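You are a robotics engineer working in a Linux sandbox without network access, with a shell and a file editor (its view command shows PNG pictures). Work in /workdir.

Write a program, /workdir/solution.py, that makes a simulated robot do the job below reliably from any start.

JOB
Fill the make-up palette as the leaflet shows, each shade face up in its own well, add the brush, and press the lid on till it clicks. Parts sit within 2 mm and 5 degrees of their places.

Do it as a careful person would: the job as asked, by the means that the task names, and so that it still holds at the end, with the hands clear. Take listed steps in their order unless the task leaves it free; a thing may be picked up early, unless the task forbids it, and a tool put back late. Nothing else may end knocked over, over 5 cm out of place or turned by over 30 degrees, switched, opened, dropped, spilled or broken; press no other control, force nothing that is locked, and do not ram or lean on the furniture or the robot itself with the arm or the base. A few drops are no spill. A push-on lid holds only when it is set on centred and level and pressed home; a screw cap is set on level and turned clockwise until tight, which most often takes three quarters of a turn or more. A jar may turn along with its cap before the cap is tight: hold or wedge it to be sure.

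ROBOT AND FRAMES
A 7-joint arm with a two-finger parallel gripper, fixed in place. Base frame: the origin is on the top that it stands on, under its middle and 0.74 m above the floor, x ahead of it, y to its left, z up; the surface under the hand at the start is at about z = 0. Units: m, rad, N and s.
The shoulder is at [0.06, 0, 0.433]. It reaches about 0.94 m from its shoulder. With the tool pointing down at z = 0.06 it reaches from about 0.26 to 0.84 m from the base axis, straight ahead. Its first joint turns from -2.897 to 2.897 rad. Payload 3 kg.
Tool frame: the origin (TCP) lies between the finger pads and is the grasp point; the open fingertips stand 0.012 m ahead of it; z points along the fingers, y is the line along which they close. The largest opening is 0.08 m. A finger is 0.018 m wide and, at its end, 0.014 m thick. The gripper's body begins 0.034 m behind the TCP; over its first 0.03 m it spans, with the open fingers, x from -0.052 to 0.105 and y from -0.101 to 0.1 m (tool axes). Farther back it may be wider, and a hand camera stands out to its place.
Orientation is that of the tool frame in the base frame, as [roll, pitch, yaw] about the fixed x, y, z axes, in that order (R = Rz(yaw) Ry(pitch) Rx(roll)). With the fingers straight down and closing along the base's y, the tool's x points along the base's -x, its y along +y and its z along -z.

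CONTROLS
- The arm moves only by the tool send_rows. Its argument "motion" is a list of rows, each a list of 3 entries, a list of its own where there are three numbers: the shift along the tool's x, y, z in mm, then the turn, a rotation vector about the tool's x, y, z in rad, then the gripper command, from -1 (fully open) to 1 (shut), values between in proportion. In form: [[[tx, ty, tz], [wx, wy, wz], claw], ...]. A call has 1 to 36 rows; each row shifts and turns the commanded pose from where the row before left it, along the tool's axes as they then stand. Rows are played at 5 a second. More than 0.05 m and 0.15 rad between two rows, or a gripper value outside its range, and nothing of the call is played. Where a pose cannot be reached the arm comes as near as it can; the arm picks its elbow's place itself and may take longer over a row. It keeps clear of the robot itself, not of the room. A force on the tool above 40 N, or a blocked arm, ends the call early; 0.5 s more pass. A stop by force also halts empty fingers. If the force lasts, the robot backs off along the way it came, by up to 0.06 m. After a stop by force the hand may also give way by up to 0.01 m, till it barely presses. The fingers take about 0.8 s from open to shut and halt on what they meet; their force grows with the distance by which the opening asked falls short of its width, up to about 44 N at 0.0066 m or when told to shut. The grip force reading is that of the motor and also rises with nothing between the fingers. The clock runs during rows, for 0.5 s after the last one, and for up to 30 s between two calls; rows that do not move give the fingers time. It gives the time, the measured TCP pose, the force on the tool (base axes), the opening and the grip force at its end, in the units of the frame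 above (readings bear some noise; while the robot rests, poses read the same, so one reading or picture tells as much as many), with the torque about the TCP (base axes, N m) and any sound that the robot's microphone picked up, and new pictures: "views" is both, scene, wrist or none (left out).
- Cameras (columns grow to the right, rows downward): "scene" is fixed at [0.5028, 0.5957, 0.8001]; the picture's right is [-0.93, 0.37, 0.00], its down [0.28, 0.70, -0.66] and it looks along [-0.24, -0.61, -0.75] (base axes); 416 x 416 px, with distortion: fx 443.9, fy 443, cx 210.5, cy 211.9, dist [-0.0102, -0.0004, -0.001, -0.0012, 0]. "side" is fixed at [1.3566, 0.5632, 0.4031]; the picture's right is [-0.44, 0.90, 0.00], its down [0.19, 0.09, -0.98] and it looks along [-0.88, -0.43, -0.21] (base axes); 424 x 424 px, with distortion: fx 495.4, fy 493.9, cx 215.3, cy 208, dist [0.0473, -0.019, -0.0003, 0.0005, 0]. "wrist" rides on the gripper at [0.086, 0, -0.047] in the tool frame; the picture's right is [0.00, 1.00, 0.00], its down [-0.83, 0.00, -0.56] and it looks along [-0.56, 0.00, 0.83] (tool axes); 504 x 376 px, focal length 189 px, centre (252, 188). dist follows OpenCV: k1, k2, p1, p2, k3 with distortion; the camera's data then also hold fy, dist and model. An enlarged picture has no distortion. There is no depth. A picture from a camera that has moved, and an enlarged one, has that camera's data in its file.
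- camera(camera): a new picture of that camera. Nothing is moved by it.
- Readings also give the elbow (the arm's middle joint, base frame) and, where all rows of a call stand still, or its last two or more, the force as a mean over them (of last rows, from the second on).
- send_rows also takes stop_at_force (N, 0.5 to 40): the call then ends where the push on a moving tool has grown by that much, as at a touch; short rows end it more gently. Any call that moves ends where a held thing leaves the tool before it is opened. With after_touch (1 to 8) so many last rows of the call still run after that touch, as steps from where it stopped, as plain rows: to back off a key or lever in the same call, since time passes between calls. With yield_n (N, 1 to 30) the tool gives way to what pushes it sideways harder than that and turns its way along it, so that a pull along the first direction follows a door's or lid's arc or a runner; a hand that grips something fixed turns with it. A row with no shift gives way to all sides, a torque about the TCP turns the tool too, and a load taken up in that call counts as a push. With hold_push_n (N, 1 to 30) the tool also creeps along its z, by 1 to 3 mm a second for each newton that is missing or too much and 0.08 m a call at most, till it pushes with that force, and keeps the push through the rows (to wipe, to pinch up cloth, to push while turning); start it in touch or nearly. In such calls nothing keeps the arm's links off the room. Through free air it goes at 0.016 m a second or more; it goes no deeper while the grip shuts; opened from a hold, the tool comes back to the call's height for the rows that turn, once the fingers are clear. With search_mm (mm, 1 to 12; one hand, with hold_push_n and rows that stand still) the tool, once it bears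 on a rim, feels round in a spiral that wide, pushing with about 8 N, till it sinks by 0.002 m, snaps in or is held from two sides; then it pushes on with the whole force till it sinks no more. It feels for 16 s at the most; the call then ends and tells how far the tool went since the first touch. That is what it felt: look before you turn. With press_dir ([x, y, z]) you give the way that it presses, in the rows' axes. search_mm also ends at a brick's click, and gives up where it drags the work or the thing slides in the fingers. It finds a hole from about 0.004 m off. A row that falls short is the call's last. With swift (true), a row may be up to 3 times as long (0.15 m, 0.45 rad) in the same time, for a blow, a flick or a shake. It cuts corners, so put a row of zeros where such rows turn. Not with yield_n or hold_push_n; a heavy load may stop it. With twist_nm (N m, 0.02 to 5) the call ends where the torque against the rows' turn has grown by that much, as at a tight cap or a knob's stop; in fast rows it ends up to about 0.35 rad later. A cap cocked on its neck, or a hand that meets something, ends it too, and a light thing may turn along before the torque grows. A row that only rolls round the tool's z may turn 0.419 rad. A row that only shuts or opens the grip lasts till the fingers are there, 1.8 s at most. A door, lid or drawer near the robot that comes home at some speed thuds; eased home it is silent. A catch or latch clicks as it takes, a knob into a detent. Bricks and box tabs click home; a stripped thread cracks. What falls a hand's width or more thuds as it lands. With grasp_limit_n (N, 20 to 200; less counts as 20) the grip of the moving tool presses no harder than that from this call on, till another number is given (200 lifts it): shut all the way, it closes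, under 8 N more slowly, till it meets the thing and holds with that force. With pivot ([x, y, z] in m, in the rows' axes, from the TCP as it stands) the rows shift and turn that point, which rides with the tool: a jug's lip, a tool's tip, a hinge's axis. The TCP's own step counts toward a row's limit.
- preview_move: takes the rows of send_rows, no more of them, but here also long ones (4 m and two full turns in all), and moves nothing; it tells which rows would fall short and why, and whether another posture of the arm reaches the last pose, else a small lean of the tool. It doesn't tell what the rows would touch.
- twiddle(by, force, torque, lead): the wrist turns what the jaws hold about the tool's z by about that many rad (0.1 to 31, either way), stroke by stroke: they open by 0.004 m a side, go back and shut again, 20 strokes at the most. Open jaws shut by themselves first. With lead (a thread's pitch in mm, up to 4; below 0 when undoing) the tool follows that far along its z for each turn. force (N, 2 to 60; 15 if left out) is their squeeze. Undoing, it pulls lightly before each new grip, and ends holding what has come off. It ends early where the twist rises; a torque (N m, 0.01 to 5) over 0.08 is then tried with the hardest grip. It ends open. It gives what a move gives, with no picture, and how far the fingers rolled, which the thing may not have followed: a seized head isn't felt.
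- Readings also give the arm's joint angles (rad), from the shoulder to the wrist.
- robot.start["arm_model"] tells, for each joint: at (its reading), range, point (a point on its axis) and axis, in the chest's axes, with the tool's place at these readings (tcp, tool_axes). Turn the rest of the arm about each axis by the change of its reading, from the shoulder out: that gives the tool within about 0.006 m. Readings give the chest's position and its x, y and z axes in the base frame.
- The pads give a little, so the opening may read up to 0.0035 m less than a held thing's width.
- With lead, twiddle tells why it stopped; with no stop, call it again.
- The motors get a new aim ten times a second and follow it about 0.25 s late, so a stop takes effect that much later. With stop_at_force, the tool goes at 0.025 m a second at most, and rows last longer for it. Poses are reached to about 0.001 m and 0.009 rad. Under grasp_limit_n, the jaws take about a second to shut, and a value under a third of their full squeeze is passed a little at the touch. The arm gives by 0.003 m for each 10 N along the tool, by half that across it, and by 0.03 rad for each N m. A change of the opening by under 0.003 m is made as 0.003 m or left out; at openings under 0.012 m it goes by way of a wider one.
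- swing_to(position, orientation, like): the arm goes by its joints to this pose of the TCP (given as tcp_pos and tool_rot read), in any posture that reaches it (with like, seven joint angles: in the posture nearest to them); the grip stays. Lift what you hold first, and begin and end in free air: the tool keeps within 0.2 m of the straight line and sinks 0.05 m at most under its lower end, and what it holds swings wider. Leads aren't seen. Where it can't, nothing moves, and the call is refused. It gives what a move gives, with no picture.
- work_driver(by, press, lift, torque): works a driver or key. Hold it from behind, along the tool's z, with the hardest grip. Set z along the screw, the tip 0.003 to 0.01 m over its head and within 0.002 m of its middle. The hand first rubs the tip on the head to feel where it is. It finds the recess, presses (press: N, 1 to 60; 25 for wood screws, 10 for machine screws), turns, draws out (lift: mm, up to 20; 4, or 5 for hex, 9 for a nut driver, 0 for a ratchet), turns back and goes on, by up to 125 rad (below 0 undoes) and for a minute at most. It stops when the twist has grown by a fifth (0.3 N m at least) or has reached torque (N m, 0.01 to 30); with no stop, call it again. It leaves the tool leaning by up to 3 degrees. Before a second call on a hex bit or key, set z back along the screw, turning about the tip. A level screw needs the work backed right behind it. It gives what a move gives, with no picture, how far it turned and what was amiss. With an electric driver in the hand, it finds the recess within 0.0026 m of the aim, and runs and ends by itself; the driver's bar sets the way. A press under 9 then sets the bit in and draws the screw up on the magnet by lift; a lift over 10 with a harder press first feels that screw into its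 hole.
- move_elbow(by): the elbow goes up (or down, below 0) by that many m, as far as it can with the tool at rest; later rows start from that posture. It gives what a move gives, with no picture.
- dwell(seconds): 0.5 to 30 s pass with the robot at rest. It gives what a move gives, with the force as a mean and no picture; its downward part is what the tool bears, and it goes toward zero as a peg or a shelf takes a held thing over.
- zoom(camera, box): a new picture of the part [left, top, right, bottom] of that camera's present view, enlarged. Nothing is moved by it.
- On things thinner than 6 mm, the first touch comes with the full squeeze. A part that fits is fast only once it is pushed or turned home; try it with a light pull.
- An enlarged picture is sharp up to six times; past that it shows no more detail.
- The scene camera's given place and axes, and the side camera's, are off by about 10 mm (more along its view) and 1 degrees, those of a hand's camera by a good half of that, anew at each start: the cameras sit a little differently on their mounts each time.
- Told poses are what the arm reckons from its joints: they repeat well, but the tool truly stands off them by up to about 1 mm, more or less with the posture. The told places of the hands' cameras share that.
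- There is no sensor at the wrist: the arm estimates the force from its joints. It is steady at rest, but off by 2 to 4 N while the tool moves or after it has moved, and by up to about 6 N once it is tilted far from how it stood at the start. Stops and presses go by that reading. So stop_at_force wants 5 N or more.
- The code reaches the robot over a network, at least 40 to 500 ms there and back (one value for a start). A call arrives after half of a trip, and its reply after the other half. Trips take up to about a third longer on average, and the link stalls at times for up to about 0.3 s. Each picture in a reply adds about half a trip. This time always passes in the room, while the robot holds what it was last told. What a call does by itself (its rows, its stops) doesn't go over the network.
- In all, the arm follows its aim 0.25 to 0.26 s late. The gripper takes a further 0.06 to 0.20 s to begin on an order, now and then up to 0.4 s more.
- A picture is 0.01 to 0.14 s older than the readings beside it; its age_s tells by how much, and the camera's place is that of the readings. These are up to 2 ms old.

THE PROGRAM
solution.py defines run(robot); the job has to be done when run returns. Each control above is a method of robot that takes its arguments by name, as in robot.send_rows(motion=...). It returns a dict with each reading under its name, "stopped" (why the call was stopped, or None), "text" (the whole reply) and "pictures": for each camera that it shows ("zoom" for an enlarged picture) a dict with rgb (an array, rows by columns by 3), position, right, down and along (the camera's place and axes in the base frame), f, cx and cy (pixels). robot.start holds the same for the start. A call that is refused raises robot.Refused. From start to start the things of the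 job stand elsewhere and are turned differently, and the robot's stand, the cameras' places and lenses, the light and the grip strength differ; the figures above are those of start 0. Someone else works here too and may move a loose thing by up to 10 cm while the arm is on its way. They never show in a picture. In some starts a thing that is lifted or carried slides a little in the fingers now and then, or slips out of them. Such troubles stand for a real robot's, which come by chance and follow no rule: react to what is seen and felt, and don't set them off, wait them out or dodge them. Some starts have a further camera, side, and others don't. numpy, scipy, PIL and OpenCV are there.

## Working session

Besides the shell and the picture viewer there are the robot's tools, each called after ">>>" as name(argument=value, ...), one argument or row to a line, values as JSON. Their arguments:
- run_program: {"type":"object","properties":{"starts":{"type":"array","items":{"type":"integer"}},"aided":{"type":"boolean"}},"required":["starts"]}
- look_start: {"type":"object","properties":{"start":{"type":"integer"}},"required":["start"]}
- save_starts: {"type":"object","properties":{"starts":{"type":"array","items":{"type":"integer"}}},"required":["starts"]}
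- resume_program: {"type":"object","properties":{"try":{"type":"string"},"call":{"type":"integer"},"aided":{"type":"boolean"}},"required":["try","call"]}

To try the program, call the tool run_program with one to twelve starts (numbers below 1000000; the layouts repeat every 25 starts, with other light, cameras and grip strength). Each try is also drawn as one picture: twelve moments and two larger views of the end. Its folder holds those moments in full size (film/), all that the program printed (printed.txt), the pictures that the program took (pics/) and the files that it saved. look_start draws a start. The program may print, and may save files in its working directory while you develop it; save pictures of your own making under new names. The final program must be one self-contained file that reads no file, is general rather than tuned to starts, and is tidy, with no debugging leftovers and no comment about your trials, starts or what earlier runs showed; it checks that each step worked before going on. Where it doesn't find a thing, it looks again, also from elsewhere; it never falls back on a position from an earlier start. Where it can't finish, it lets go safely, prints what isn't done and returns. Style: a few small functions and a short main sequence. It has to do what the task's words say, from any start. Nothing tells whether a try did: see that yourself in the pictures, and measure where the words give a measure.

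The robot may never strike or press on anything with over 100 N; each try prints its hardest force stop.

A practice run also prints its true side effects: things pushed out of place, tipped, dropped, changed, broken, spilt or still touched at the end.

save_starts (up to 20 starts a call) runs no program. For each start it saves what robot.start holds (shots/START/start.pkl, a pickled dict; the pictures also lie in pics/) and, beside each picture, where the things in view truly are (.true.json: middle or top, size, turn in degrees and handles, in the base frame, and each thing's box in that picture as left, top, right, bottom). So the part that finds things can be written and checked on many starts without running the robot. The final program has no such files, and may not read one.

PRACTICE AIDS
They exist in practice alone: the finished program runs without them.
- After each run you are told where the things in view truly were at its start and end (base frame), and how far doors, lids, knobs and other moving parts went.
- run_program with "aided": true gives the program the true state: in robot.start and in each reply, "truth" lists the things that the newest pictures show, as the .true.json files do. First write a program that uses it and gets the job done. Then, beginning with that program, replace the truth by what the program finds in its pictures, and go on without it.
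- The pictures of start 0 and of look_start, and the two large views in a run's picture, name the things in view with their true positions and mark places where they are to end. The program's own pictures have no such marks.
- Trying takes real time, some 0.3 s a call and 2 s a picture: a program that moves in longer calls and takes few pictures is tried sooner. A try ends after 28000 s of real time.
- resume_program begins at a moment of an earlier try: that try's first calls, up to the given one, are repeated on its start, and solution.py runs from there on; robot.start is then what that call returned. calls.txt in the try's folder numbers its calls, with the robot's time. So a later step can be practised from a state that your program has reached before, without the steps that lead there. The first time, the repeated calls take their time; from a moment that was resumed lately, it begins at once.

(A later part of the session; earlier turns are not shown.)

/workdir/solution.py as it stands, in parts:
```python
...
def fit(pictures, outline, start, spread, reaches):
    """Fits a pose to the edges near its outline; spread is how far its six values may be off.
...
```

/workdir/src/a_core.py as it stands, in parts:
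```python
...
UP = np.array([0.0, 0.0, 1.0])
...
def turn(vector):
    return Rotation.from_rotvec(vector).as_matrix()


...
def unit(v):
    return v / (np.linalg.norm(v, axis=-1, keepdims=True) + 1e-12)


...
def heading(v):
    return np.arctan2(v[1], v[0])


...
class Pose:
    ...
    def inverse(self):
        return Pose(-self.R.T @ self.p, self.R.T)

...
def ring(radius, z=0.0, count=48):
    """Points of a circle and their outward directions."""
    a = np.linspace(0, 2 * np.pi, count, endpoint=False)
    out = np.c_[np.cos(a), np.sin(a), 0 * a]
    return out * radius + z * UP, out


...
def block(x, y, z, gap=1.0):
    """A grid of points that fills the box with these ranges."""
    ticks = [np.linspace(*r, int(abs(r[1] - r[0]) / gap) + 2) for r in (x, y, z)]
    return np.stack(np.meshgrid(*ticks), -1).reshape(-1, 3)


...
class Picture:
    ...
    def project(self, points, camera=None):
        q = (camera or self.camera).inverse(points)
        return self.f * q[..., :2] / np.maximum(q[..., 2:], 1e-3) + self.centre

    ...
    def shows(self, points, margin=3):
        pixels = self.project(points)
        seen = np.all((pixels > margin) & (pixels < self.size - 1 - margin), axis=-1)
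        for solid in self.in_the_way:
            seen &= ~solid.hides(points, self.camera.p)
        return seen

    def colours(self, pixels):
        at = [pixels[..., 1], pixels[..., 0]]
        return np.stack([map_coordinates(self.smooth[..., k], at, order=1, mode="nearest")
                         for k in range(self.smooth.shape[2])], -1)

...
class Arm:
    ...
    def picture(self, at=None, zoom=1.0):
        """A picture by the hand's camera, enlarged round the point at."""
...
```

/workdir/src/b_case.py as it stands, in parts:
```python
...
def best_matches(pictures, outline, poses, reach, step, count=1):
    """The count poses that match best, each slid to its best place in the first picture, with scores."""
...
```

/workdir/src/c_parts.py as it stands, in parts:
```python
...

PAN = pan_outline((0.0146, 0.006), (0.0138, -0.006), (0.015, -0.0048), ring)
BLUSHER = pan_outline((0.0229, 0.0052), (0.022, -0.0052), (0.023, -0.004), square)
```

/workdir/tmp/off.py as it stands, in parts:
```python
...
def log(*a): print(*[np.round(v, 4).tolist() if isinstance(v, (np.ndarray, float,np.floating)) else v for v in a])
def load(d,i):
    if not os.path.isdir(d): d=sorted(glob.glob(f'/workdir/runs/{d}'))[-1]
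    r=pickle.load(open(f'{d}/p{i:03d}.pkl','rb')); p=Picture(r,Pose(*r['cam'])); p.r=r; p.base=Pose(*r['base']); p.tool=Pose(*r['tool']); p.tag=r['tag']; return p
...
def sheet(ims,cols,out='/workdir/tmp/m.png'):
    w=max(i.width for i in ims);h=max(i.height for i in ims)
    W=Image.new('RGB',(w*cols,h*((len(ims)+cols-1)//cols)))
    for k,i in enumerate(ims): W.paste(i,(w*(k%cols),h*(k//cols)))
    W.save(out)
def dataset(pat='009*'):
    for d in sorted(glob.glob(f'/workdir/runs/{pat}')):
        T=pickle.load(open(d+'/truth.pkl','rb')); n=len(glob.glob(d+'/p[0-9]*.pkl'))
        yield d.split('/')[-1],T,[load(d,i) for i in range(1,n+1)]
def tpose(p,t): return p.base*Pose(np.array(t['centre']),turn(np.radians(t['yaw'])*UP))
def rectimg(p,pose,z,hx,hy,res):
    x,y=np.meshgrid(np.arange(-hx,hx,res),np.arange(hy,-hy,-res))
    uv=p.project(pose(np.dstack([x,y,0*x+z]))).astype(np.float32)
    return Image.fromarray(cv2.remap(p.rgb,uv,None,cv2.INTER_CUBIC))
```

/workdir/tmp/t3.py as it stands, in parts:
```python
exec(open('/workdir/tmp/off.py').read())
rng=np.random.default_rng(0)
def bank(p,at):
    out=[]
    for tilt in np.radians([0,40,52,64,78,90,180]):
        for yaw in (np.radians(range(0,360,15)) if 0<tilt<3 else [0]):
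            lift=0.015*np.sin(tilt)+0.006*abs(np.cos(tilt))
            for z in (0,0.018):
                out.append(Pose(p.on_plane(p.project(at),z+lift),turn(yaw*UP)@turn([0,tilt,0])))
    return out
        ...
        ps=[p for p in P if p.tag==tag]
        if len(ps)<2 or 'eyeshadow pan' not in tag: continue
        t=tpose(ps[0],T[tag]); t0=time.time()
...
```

```bash
cd /workdir && sed -i 's/(0.0138, -0.006), (0.015, -0.0048)/(0.0144, -0.006), (0.015, -0.004)/' src/c_parts.py && cat > tmp/t5.py <<'E'
exec(open('/workdir/tmp/off.py').read())
src3=open('/workdir/tmp/t3.py').read(); exec(src3[src3.index('def bank'):src3.index('ims=[]')])
def chroma(c): l=np.log(c+8); return np.array([l[0]-l[1],l[2]-l[1],l.mean()])
res={};keep=[]
for name,T,P in dataset():
    cs=[];cb=[]
    for p in P[1:5]:
        pts=block((-.11,.11),(-.066,-.066),(.032,.032),.01); pts=np.vstack([pts,pts*[1,-1,1]]); cs.append(np.median(p.colours(p.project(pts[p.shows(pts)])),0))
        pts=block((-.15,.15),(.09,.15),(.018,.018),.01); cb.append(np.median(p.colours(p.project(pts[p.shows(pts)])),0))
    ref=np.mean([chroma(c) for c in cs],0); refb=np.mean([chroma(c) for c in cb],0); print(name,ref.round(3),refb.round(3),(ref-refb).round(3))
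    for tag in T:
        ps=[p for p in P if p.tag==tag]
        if not ps or ' pan' not in tag: continue
        t=tpose(ps[0],T[tag])
        if 'eyeshadow' in tag and len(ps)==2:
            c=best_matches(ps,PAN,bank(ps[0],t.p),0.03,0.001,6)
            pose,sup=max([fit(ps,PAN,q,[0.004]*3+[0.15]*3,(0.003,0.002,0.001,0.0007)) for s,q in c],key=lambda f:f[1])
            fl,sup2=fit(ps,PAN,Pose(pose.p,pose.R@turn([np.pi,0,0])),[0.004]*3+[0.15]*3,(0.0015,0.001,0.0007))
            print('   ',tag[:6],T[tag]['tilt'],'tilt %.0f sup %.2f flipped %.2f'%(np.degrees(pose.tilt),sup,sup2))
            keep.append((name,tag,T[tag]['tilt'],pose.p,pose.R))
        elif T[tag]['tilt']>3: continue
        else: pose=t
        for p in ps:
            e=unit(pose.inverse(p.camera.p))
            if abs(e[2])<0.3: continue
            pts=np.vstack([ring(r,0.006*np.sign(e[2]),16)[0] for r in (0.004,0.008,0.011)])
            c=chroma(np.median(p.colours(p.project(pose(pts))),0))-ref
            k=tag.split()[0] if T[tag]['tilt']<60 else 'bottom' if T[tag]['tilt']>170 else 'edge'
            res.setdefault(k,[]).append(c)
            if k in('white','bottom','edge'): print('        ',k,c.round(3))
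for k,v in res.items():
    v=np.array(v); print(k,len(v),np.median(v,0).round(2),v.min(0).round(2),v.max(0).round(2))
pickle.dump(keep,open('/workdir/tmp/keep.pkl','wb'))
E
python3 tmp/t5.py
```

```text
009_start12 [ 0.096 -0.068  4.937] [-0.008 -0.048  4.554] [ 0.104 -0.021  0.383]
    white  48 tilt 47 sup 0.42 flipped 0.28
         white [-0.037 -0.015 -0.339]
009_start16 [ 0.101 -0.089  4.887] [-0.011 -0.07   4.562] [ 0.111 -0.019  0.326]
    white  0 tilt 1 sup 0.56 flipped 0.35
         white [-0.072  0.026  0.258]
         white [-0.069  0.027  0.309]
009_start24 [ 0.14  -0.108  4.808] [ 0.042 -0.091  4.454] [ 0.098 -0.017  0.354]
    white  86 tilt 83 sup 0.43 flipped 0.35
         edge [-0.063 -0.009 -0.492]
009_start30 [ 0.077 -0.073  4.684] [-0.024 -0.068  4.456] [ 0.101 -0.005  0.228]
    white  90 tilt 89 sup 0.46 flipped 0.36
         edge [-0.061 -0.018 -0.258]
009_start32 [ 0.09  -0.077  4.723] [ 0.014 -0.053  4.812] [ 0.076 -0.024 -0.09 ]
    white  0 tilt 2 sup 0.59 flipped 0.31
         white [-0.007 -0.023  0.177]
         white [-0.026  0.01   0.448]
    purple 56 tilt 56 sup 0.73 flipped 0.41
    brown  90 tilt 89 sup 0.43 flipped 0.36
         edge [ 0.016 -0.075 -0.305]
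    black  49 tilt 49 sup 0.76 flipped 0.48
009_start34 [ 0.054 -0.078  4.696] [-0.026 -0.041  4.877] [ 0.08  -0.037 -0.181]
    white  177 tilt 177 sup 0.69 flipped 0.33
         bottom [-0.053  0.02   0.171]
         bottom [-0.088  0.066  0.628]
    purple 177 tilt 179 sup 0.56 flipped 0.42
         bottom [-0.069  0.042  0.205]
         bottom [-0.085  0.061  0.419]
009_start36 [ 0.054 -0.056  4.699] [-0.024 -0.042  4.491] [ 0.078 -0.014  0.209]
    white  49 tilt 50 sup 0.48 flipped 0.33
         white [-0.019 -0.003 -0.007]
    purple 177 tilt 177 sup 0.52 flipped 0.39
         bottom [-0.047  0.016  0.159]
         bottom [-0.075  0.037  0.174]
009_start42 [ 0.093 -0.119  4.805] [-0.023 -0.073  4.778] [ 0.116 -0.045  0.027]
    white  49 tilt 50 sup 0.47 flipped 0.34
         white [-0.066  0.03   0.175]
    orange 55 tilt 55 sup 0.68 flipped 0.43
    teal e 177 tilt 177 sup 0.50 flipped 0.31
         bottom [-0.07   0.036 -0.002]
         bottom [-0.099  0.049  0.099]
009_start44 [ 0.067 -0.115  4.524] [ 0.008 -0.092  4.848] [ 0.059 -0.023 -0.323]
    white  0 tilt 1 sup 0.44 flipped 0.41
         white [-0.038  0.019  0.698]
         white [-0.038  0.021  0.643]
    brown  177 tilt 177 sup 0.60 flipped 0.42
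         bottom [-0.037  0.014  0.324]
         bottom [-0.066  0.04   0.472]
009_start46 [ 0.113 -0.126  4.34 ] [-4.000e-03 -6.900e-02  4.643e+00] [ 0.117 -0.057 -0.304]
    white  0 tilt 178 sup 0.38 flipped 0.30
         white [-0.044  0.014  0.475]
         white [-0.072  0.055  0.747]
    orange 177 tilt 177 sup 0.58 flipped 0.39
         bottom [-0.081  0.049  0.414]
         bottom [-0.107  0.087  0.686]
    teal e 46 tilt 46 sup 0.71 flipped 0.45
white 11 [-0.04  0.02  0.31] [-0.07 -0.02 -0.34] [-0.01  0.06  0.75]
gold 10 [ 0.15 -0.8  -0.36] [ 0.12 -0.87 -0.87] [ 0.18 -0.77 -0.08]
orange 9 [ 0.56 -0.56 -0.56] [-0.05 -0.59 -0.85] [ 0.6   0.05 -0.28]
pink 10 [ 0.41  0.21 -0.1 ] [ 0.37  0.18 -0.3 ] [0.45 0.26 0.41]
purple 8 [ 0.33  0.67 -0.52] [ 0.32  0.65 -0.9 ] [ 0.36  0.7  -0.28]
brown 8 [ 0.25 -0.18 -1.07] [ 0.23 -0.21 -1.42] [ 0.27 -0.13 -0.64]
teal 9 [-1.01  0.02 -0.7 ] [-1.03  0.   -1.1 ] [-0.97  0.05 -0.12]
blue 10 [-0.38  0.64 -0.82] [-0.41  0.63 -1.15] [-0.34  0.68 -0.29]
black 9 [-0.06  0.07 -1.09] [-0.09  0.03 -1.49] [-0.03  0.11 -0.67]
berry 9 [ 0.94  0.24 -0.54] [ 0.92  0.22 -0.81] [ 0.97  0.26 -0.04]
peach 16 [ 0.19 -0.16  0.28] [ 0.15 -0.21 -0.44] [ 0.23 -0.15  0.51]
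edge 3 [-0.06 -0.02 -0.3 ] [-0.06 -0.08 -0.49] [ 0.02 -0.01 -0.26]
bottom 12 [-0.07  0.04  0.26] [-0.11  0.01 -0.  ] [-0.04  0.09  0.69]
```

```bash
cd /workdir && cat > tmp/t6.py <<'E'
exec(open('/workdir/tmp/off.py').read())
keep=pickle.load(open('/workdir/tmp/keep.pkl','rb'))
ims=[]
for name,T,P in dataset():
    for n,tag,tilt,pp,R in keep:
        if n!=name or not('white' in tag or tilt>60): continue
        pose=Pose(pp,R)
        for p in [p for p in P if p.tag==tag]:
            e=pose.inverse(p.camera.p); s=np.sign(e[2])
            if abs(unit(e)[2])<0.3: continue
            a=heading(e)+np.linspace(-1.1,1.1,150)
            # path: disc from r=12 to 15, then down the wall
            path=[(r,0.006) for r in np.arange(0.011,0.015,0.0001)]+[(0.015,z) for z in np.arange(0.006,-0.008,-0.0001)]
            pts=np.array([np.c_[r*np.cos(a),r*np.sin(a),0*a+s*z] for r,z in path])
            im=p.colours(p.project(pose(pts))); im=np.clip((im-im.mean())*3+128,0,255).astype(np.uint8)
            im=Image.fromarray(im); ImageDraw.Draw(im).text((2,2),f"{name[-2:]} {tag[:5]} {tilt}",fill='red'); ims.append(im.resize((200,240)))
sheet(ims,9)
E
python3 tmp/t6.py
```

```text
(no output)
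```

View /workdir/tmp/m.png

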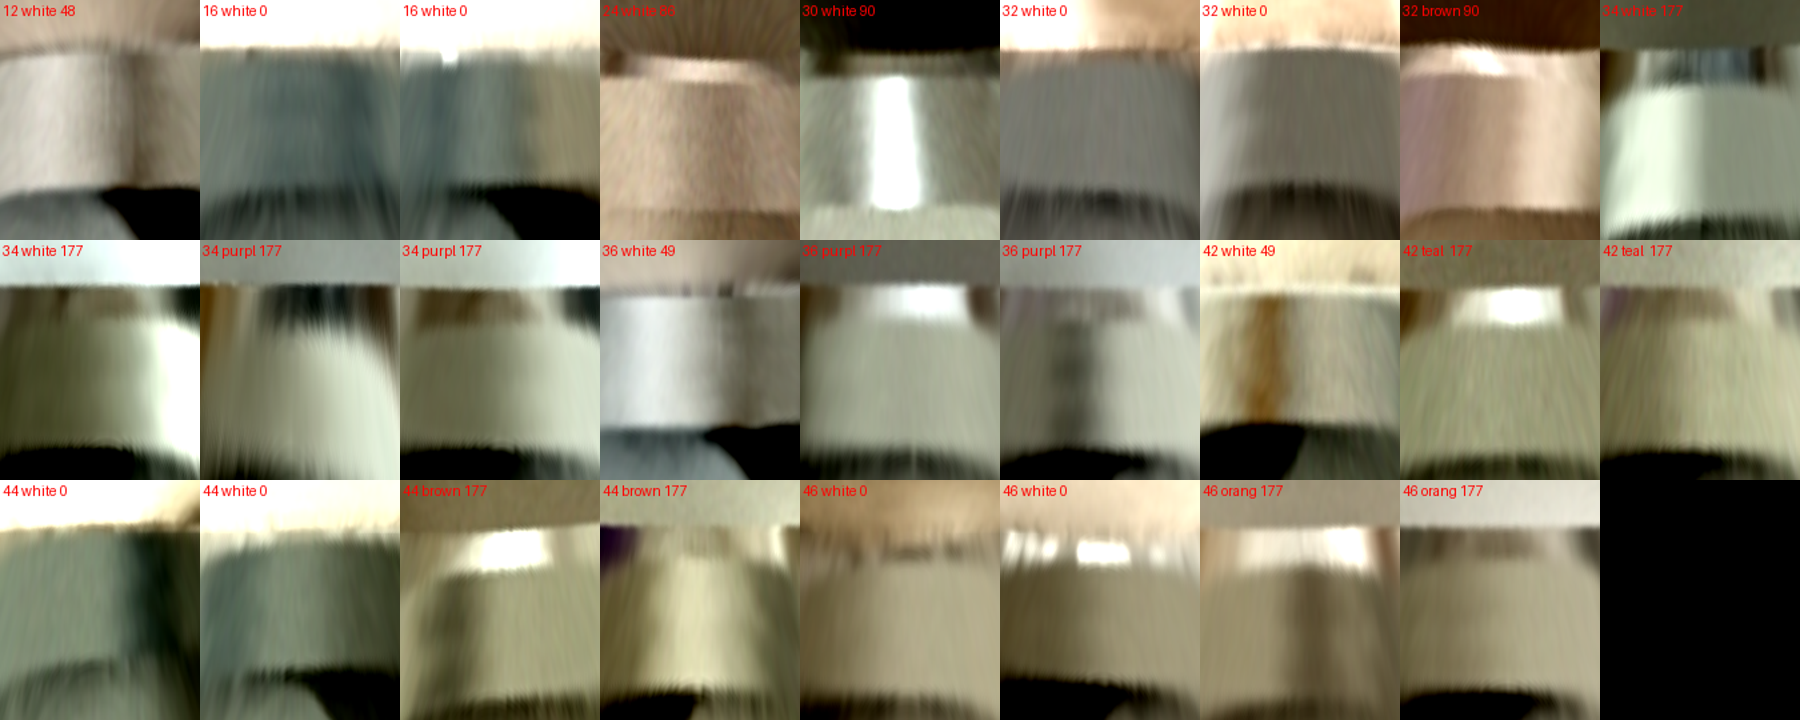

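```bash
cd /workdir && cat > tmp/t7.py <<'E'
exec(open('/workdir/tmp/off.py').read())
keep=pickle.load(open('/workdir/tmp/keep.pkl','rb'))
def chamfer(picture,pose):
    eye=pose.inverse(picture.camera.p); end=np.sign(eye[2])
    a=heading(eye)+np.linspace(-0.8,0.8,40); out=np.c_[np.cos(a),np.sin(a),0*a]
    shift=np.arange(-0.002,0.005,0.0001)[:,None,None]*end*UP
    def edge(r,z):
        c=[picture.colours(picture.project(pose(r*out+end*z*UP-shift+d*UP))) for d in (-0.0003,0.0003)]
        return np.linalg.norm(c[0]-c[1],axis=2).mean(1)
    a,b=edge(0.0144,0.006),edge(0.015,0.004)
    return np.minimum(a,b)[:41].max()/np.median(b[41:]),np.minimum(a,b)[:41].max()/max(a[:41].max(),b[:41].max())
for name,T,P in dataset():
    for n,tag,tilt,pp,R in keep:
        if n!=name or not('white' in tag or tilt>60): continue
        pose=Pose(pp,R)
        for p in [p for p in P if p.tag==tag]:
            e=pose.inverse(p.camera.p); s=np.sign(e[2])
            if abs(unit(e)[2])<0.3: continue
            print(name[-2:],tag[:6],tilt,int(np.degrees(np.arccos(abs(unit(e)[2])))),np.round(chamfer(p,pose),2))
E
python3 tmp/t7.py
```

```text
12 white  48 61 [1.52 0.13]
16 white  0 34 [3.85 0.11]
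16 white  0 35 [5.04 0.18]
24 white  86 63 [7.31 0.35]
30 white  90 59 [7.53 0.52]
32 white  0 34 [5.12 0.09]
32 white  0 33 [2.75 0.09]
32 brown  90 56 [22.55  0.3 ]
34 white  177 32 [17.58  0.4 ]
34 white  177 31 [11.6   0.29]
34 purple 177 17 [9.65 0.79]
34 purple 177 33 [15.86  0.38]
36 white  49 66 [1.7  0.09]
36 purple 177 33 [24.26  0.55]
36 purple 177 37 [5.83 0.69]
42 white  49 47 [2.82 0.12]
42 teal e 177 37 [24.2   0.72]
42 teal e 177 35 [7.3  0.67]
44 white  0 35 [4.  0.1]
44 white  0 35 [6.34 0.2 ]
44 brown  177 35 [26.98  0.86]
44 brown  177 32 [5.04 0.56]
46 white  0 34 [5.2  0.25]
46 white  0 36 [9.5  0.15]
46 orange 177 32 [27.09  0.87]
46 orange 177 36 [10.74  0.34]
```

```bash
cd /workdir && cat > tmp/g2.py <<'E'
exec(open('/workdir/tmp/off.py').read())
ims=[]
for name,T,P in dataset():
    if name[-2:] not in ('16','44','46','30'): continue
    p=P[2]
    im=rectimg(p,Pose(np.array([0,.03,0])),0.026,0.15,0.13,0.0004); D=ImageDraw.Draw(im)
    for x in range(-140,141,20): D.line([375+x*2.5,0,375+x*2.5,12 if x else 25],fill='yellow')
    for y in range(-100,161,20): D.line([0,325-(y-30)*2.5,15,325-(y-30)*2.5],fill='yellow'); D.text((17,320-(y-30)*2.5),str(y),fill='yellow')
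    ims.append(im)
sheet(ims,2)
import json
for i in range(25):
    T={}
    for f in glob.glob(f'/workdir/shots/{i}/pics/*.true.json'):
        for t in json.load(open(f))['things']: T[t['name']]=t
    b=T.get('empty palette case')
    if not b: continue
    C=Pose(np.array([*b['centre'][:2],0]),turn(np.radians(b['yaw'])*UP)).inverse
    for k,t in T.items():
        if 'corners' in t: q=C(np.array(t['corners'])); print(i,k,q[:,0].max().round(3),q[:,1].min().round(2),q[:,1].max().round(2),t['top_z'])
        elif not any(w in k for w in ('pan','palette','brush')): print(i,k,C(t['centre']).round(2),t.get('size'))
E
python3 tmp/g2.py
```

```text
3 purple pyjama shorts -0.437 -0.12 0.06 0.115
17 purple pyjama shorts -0.437 -0.12 0.05 0.115
```

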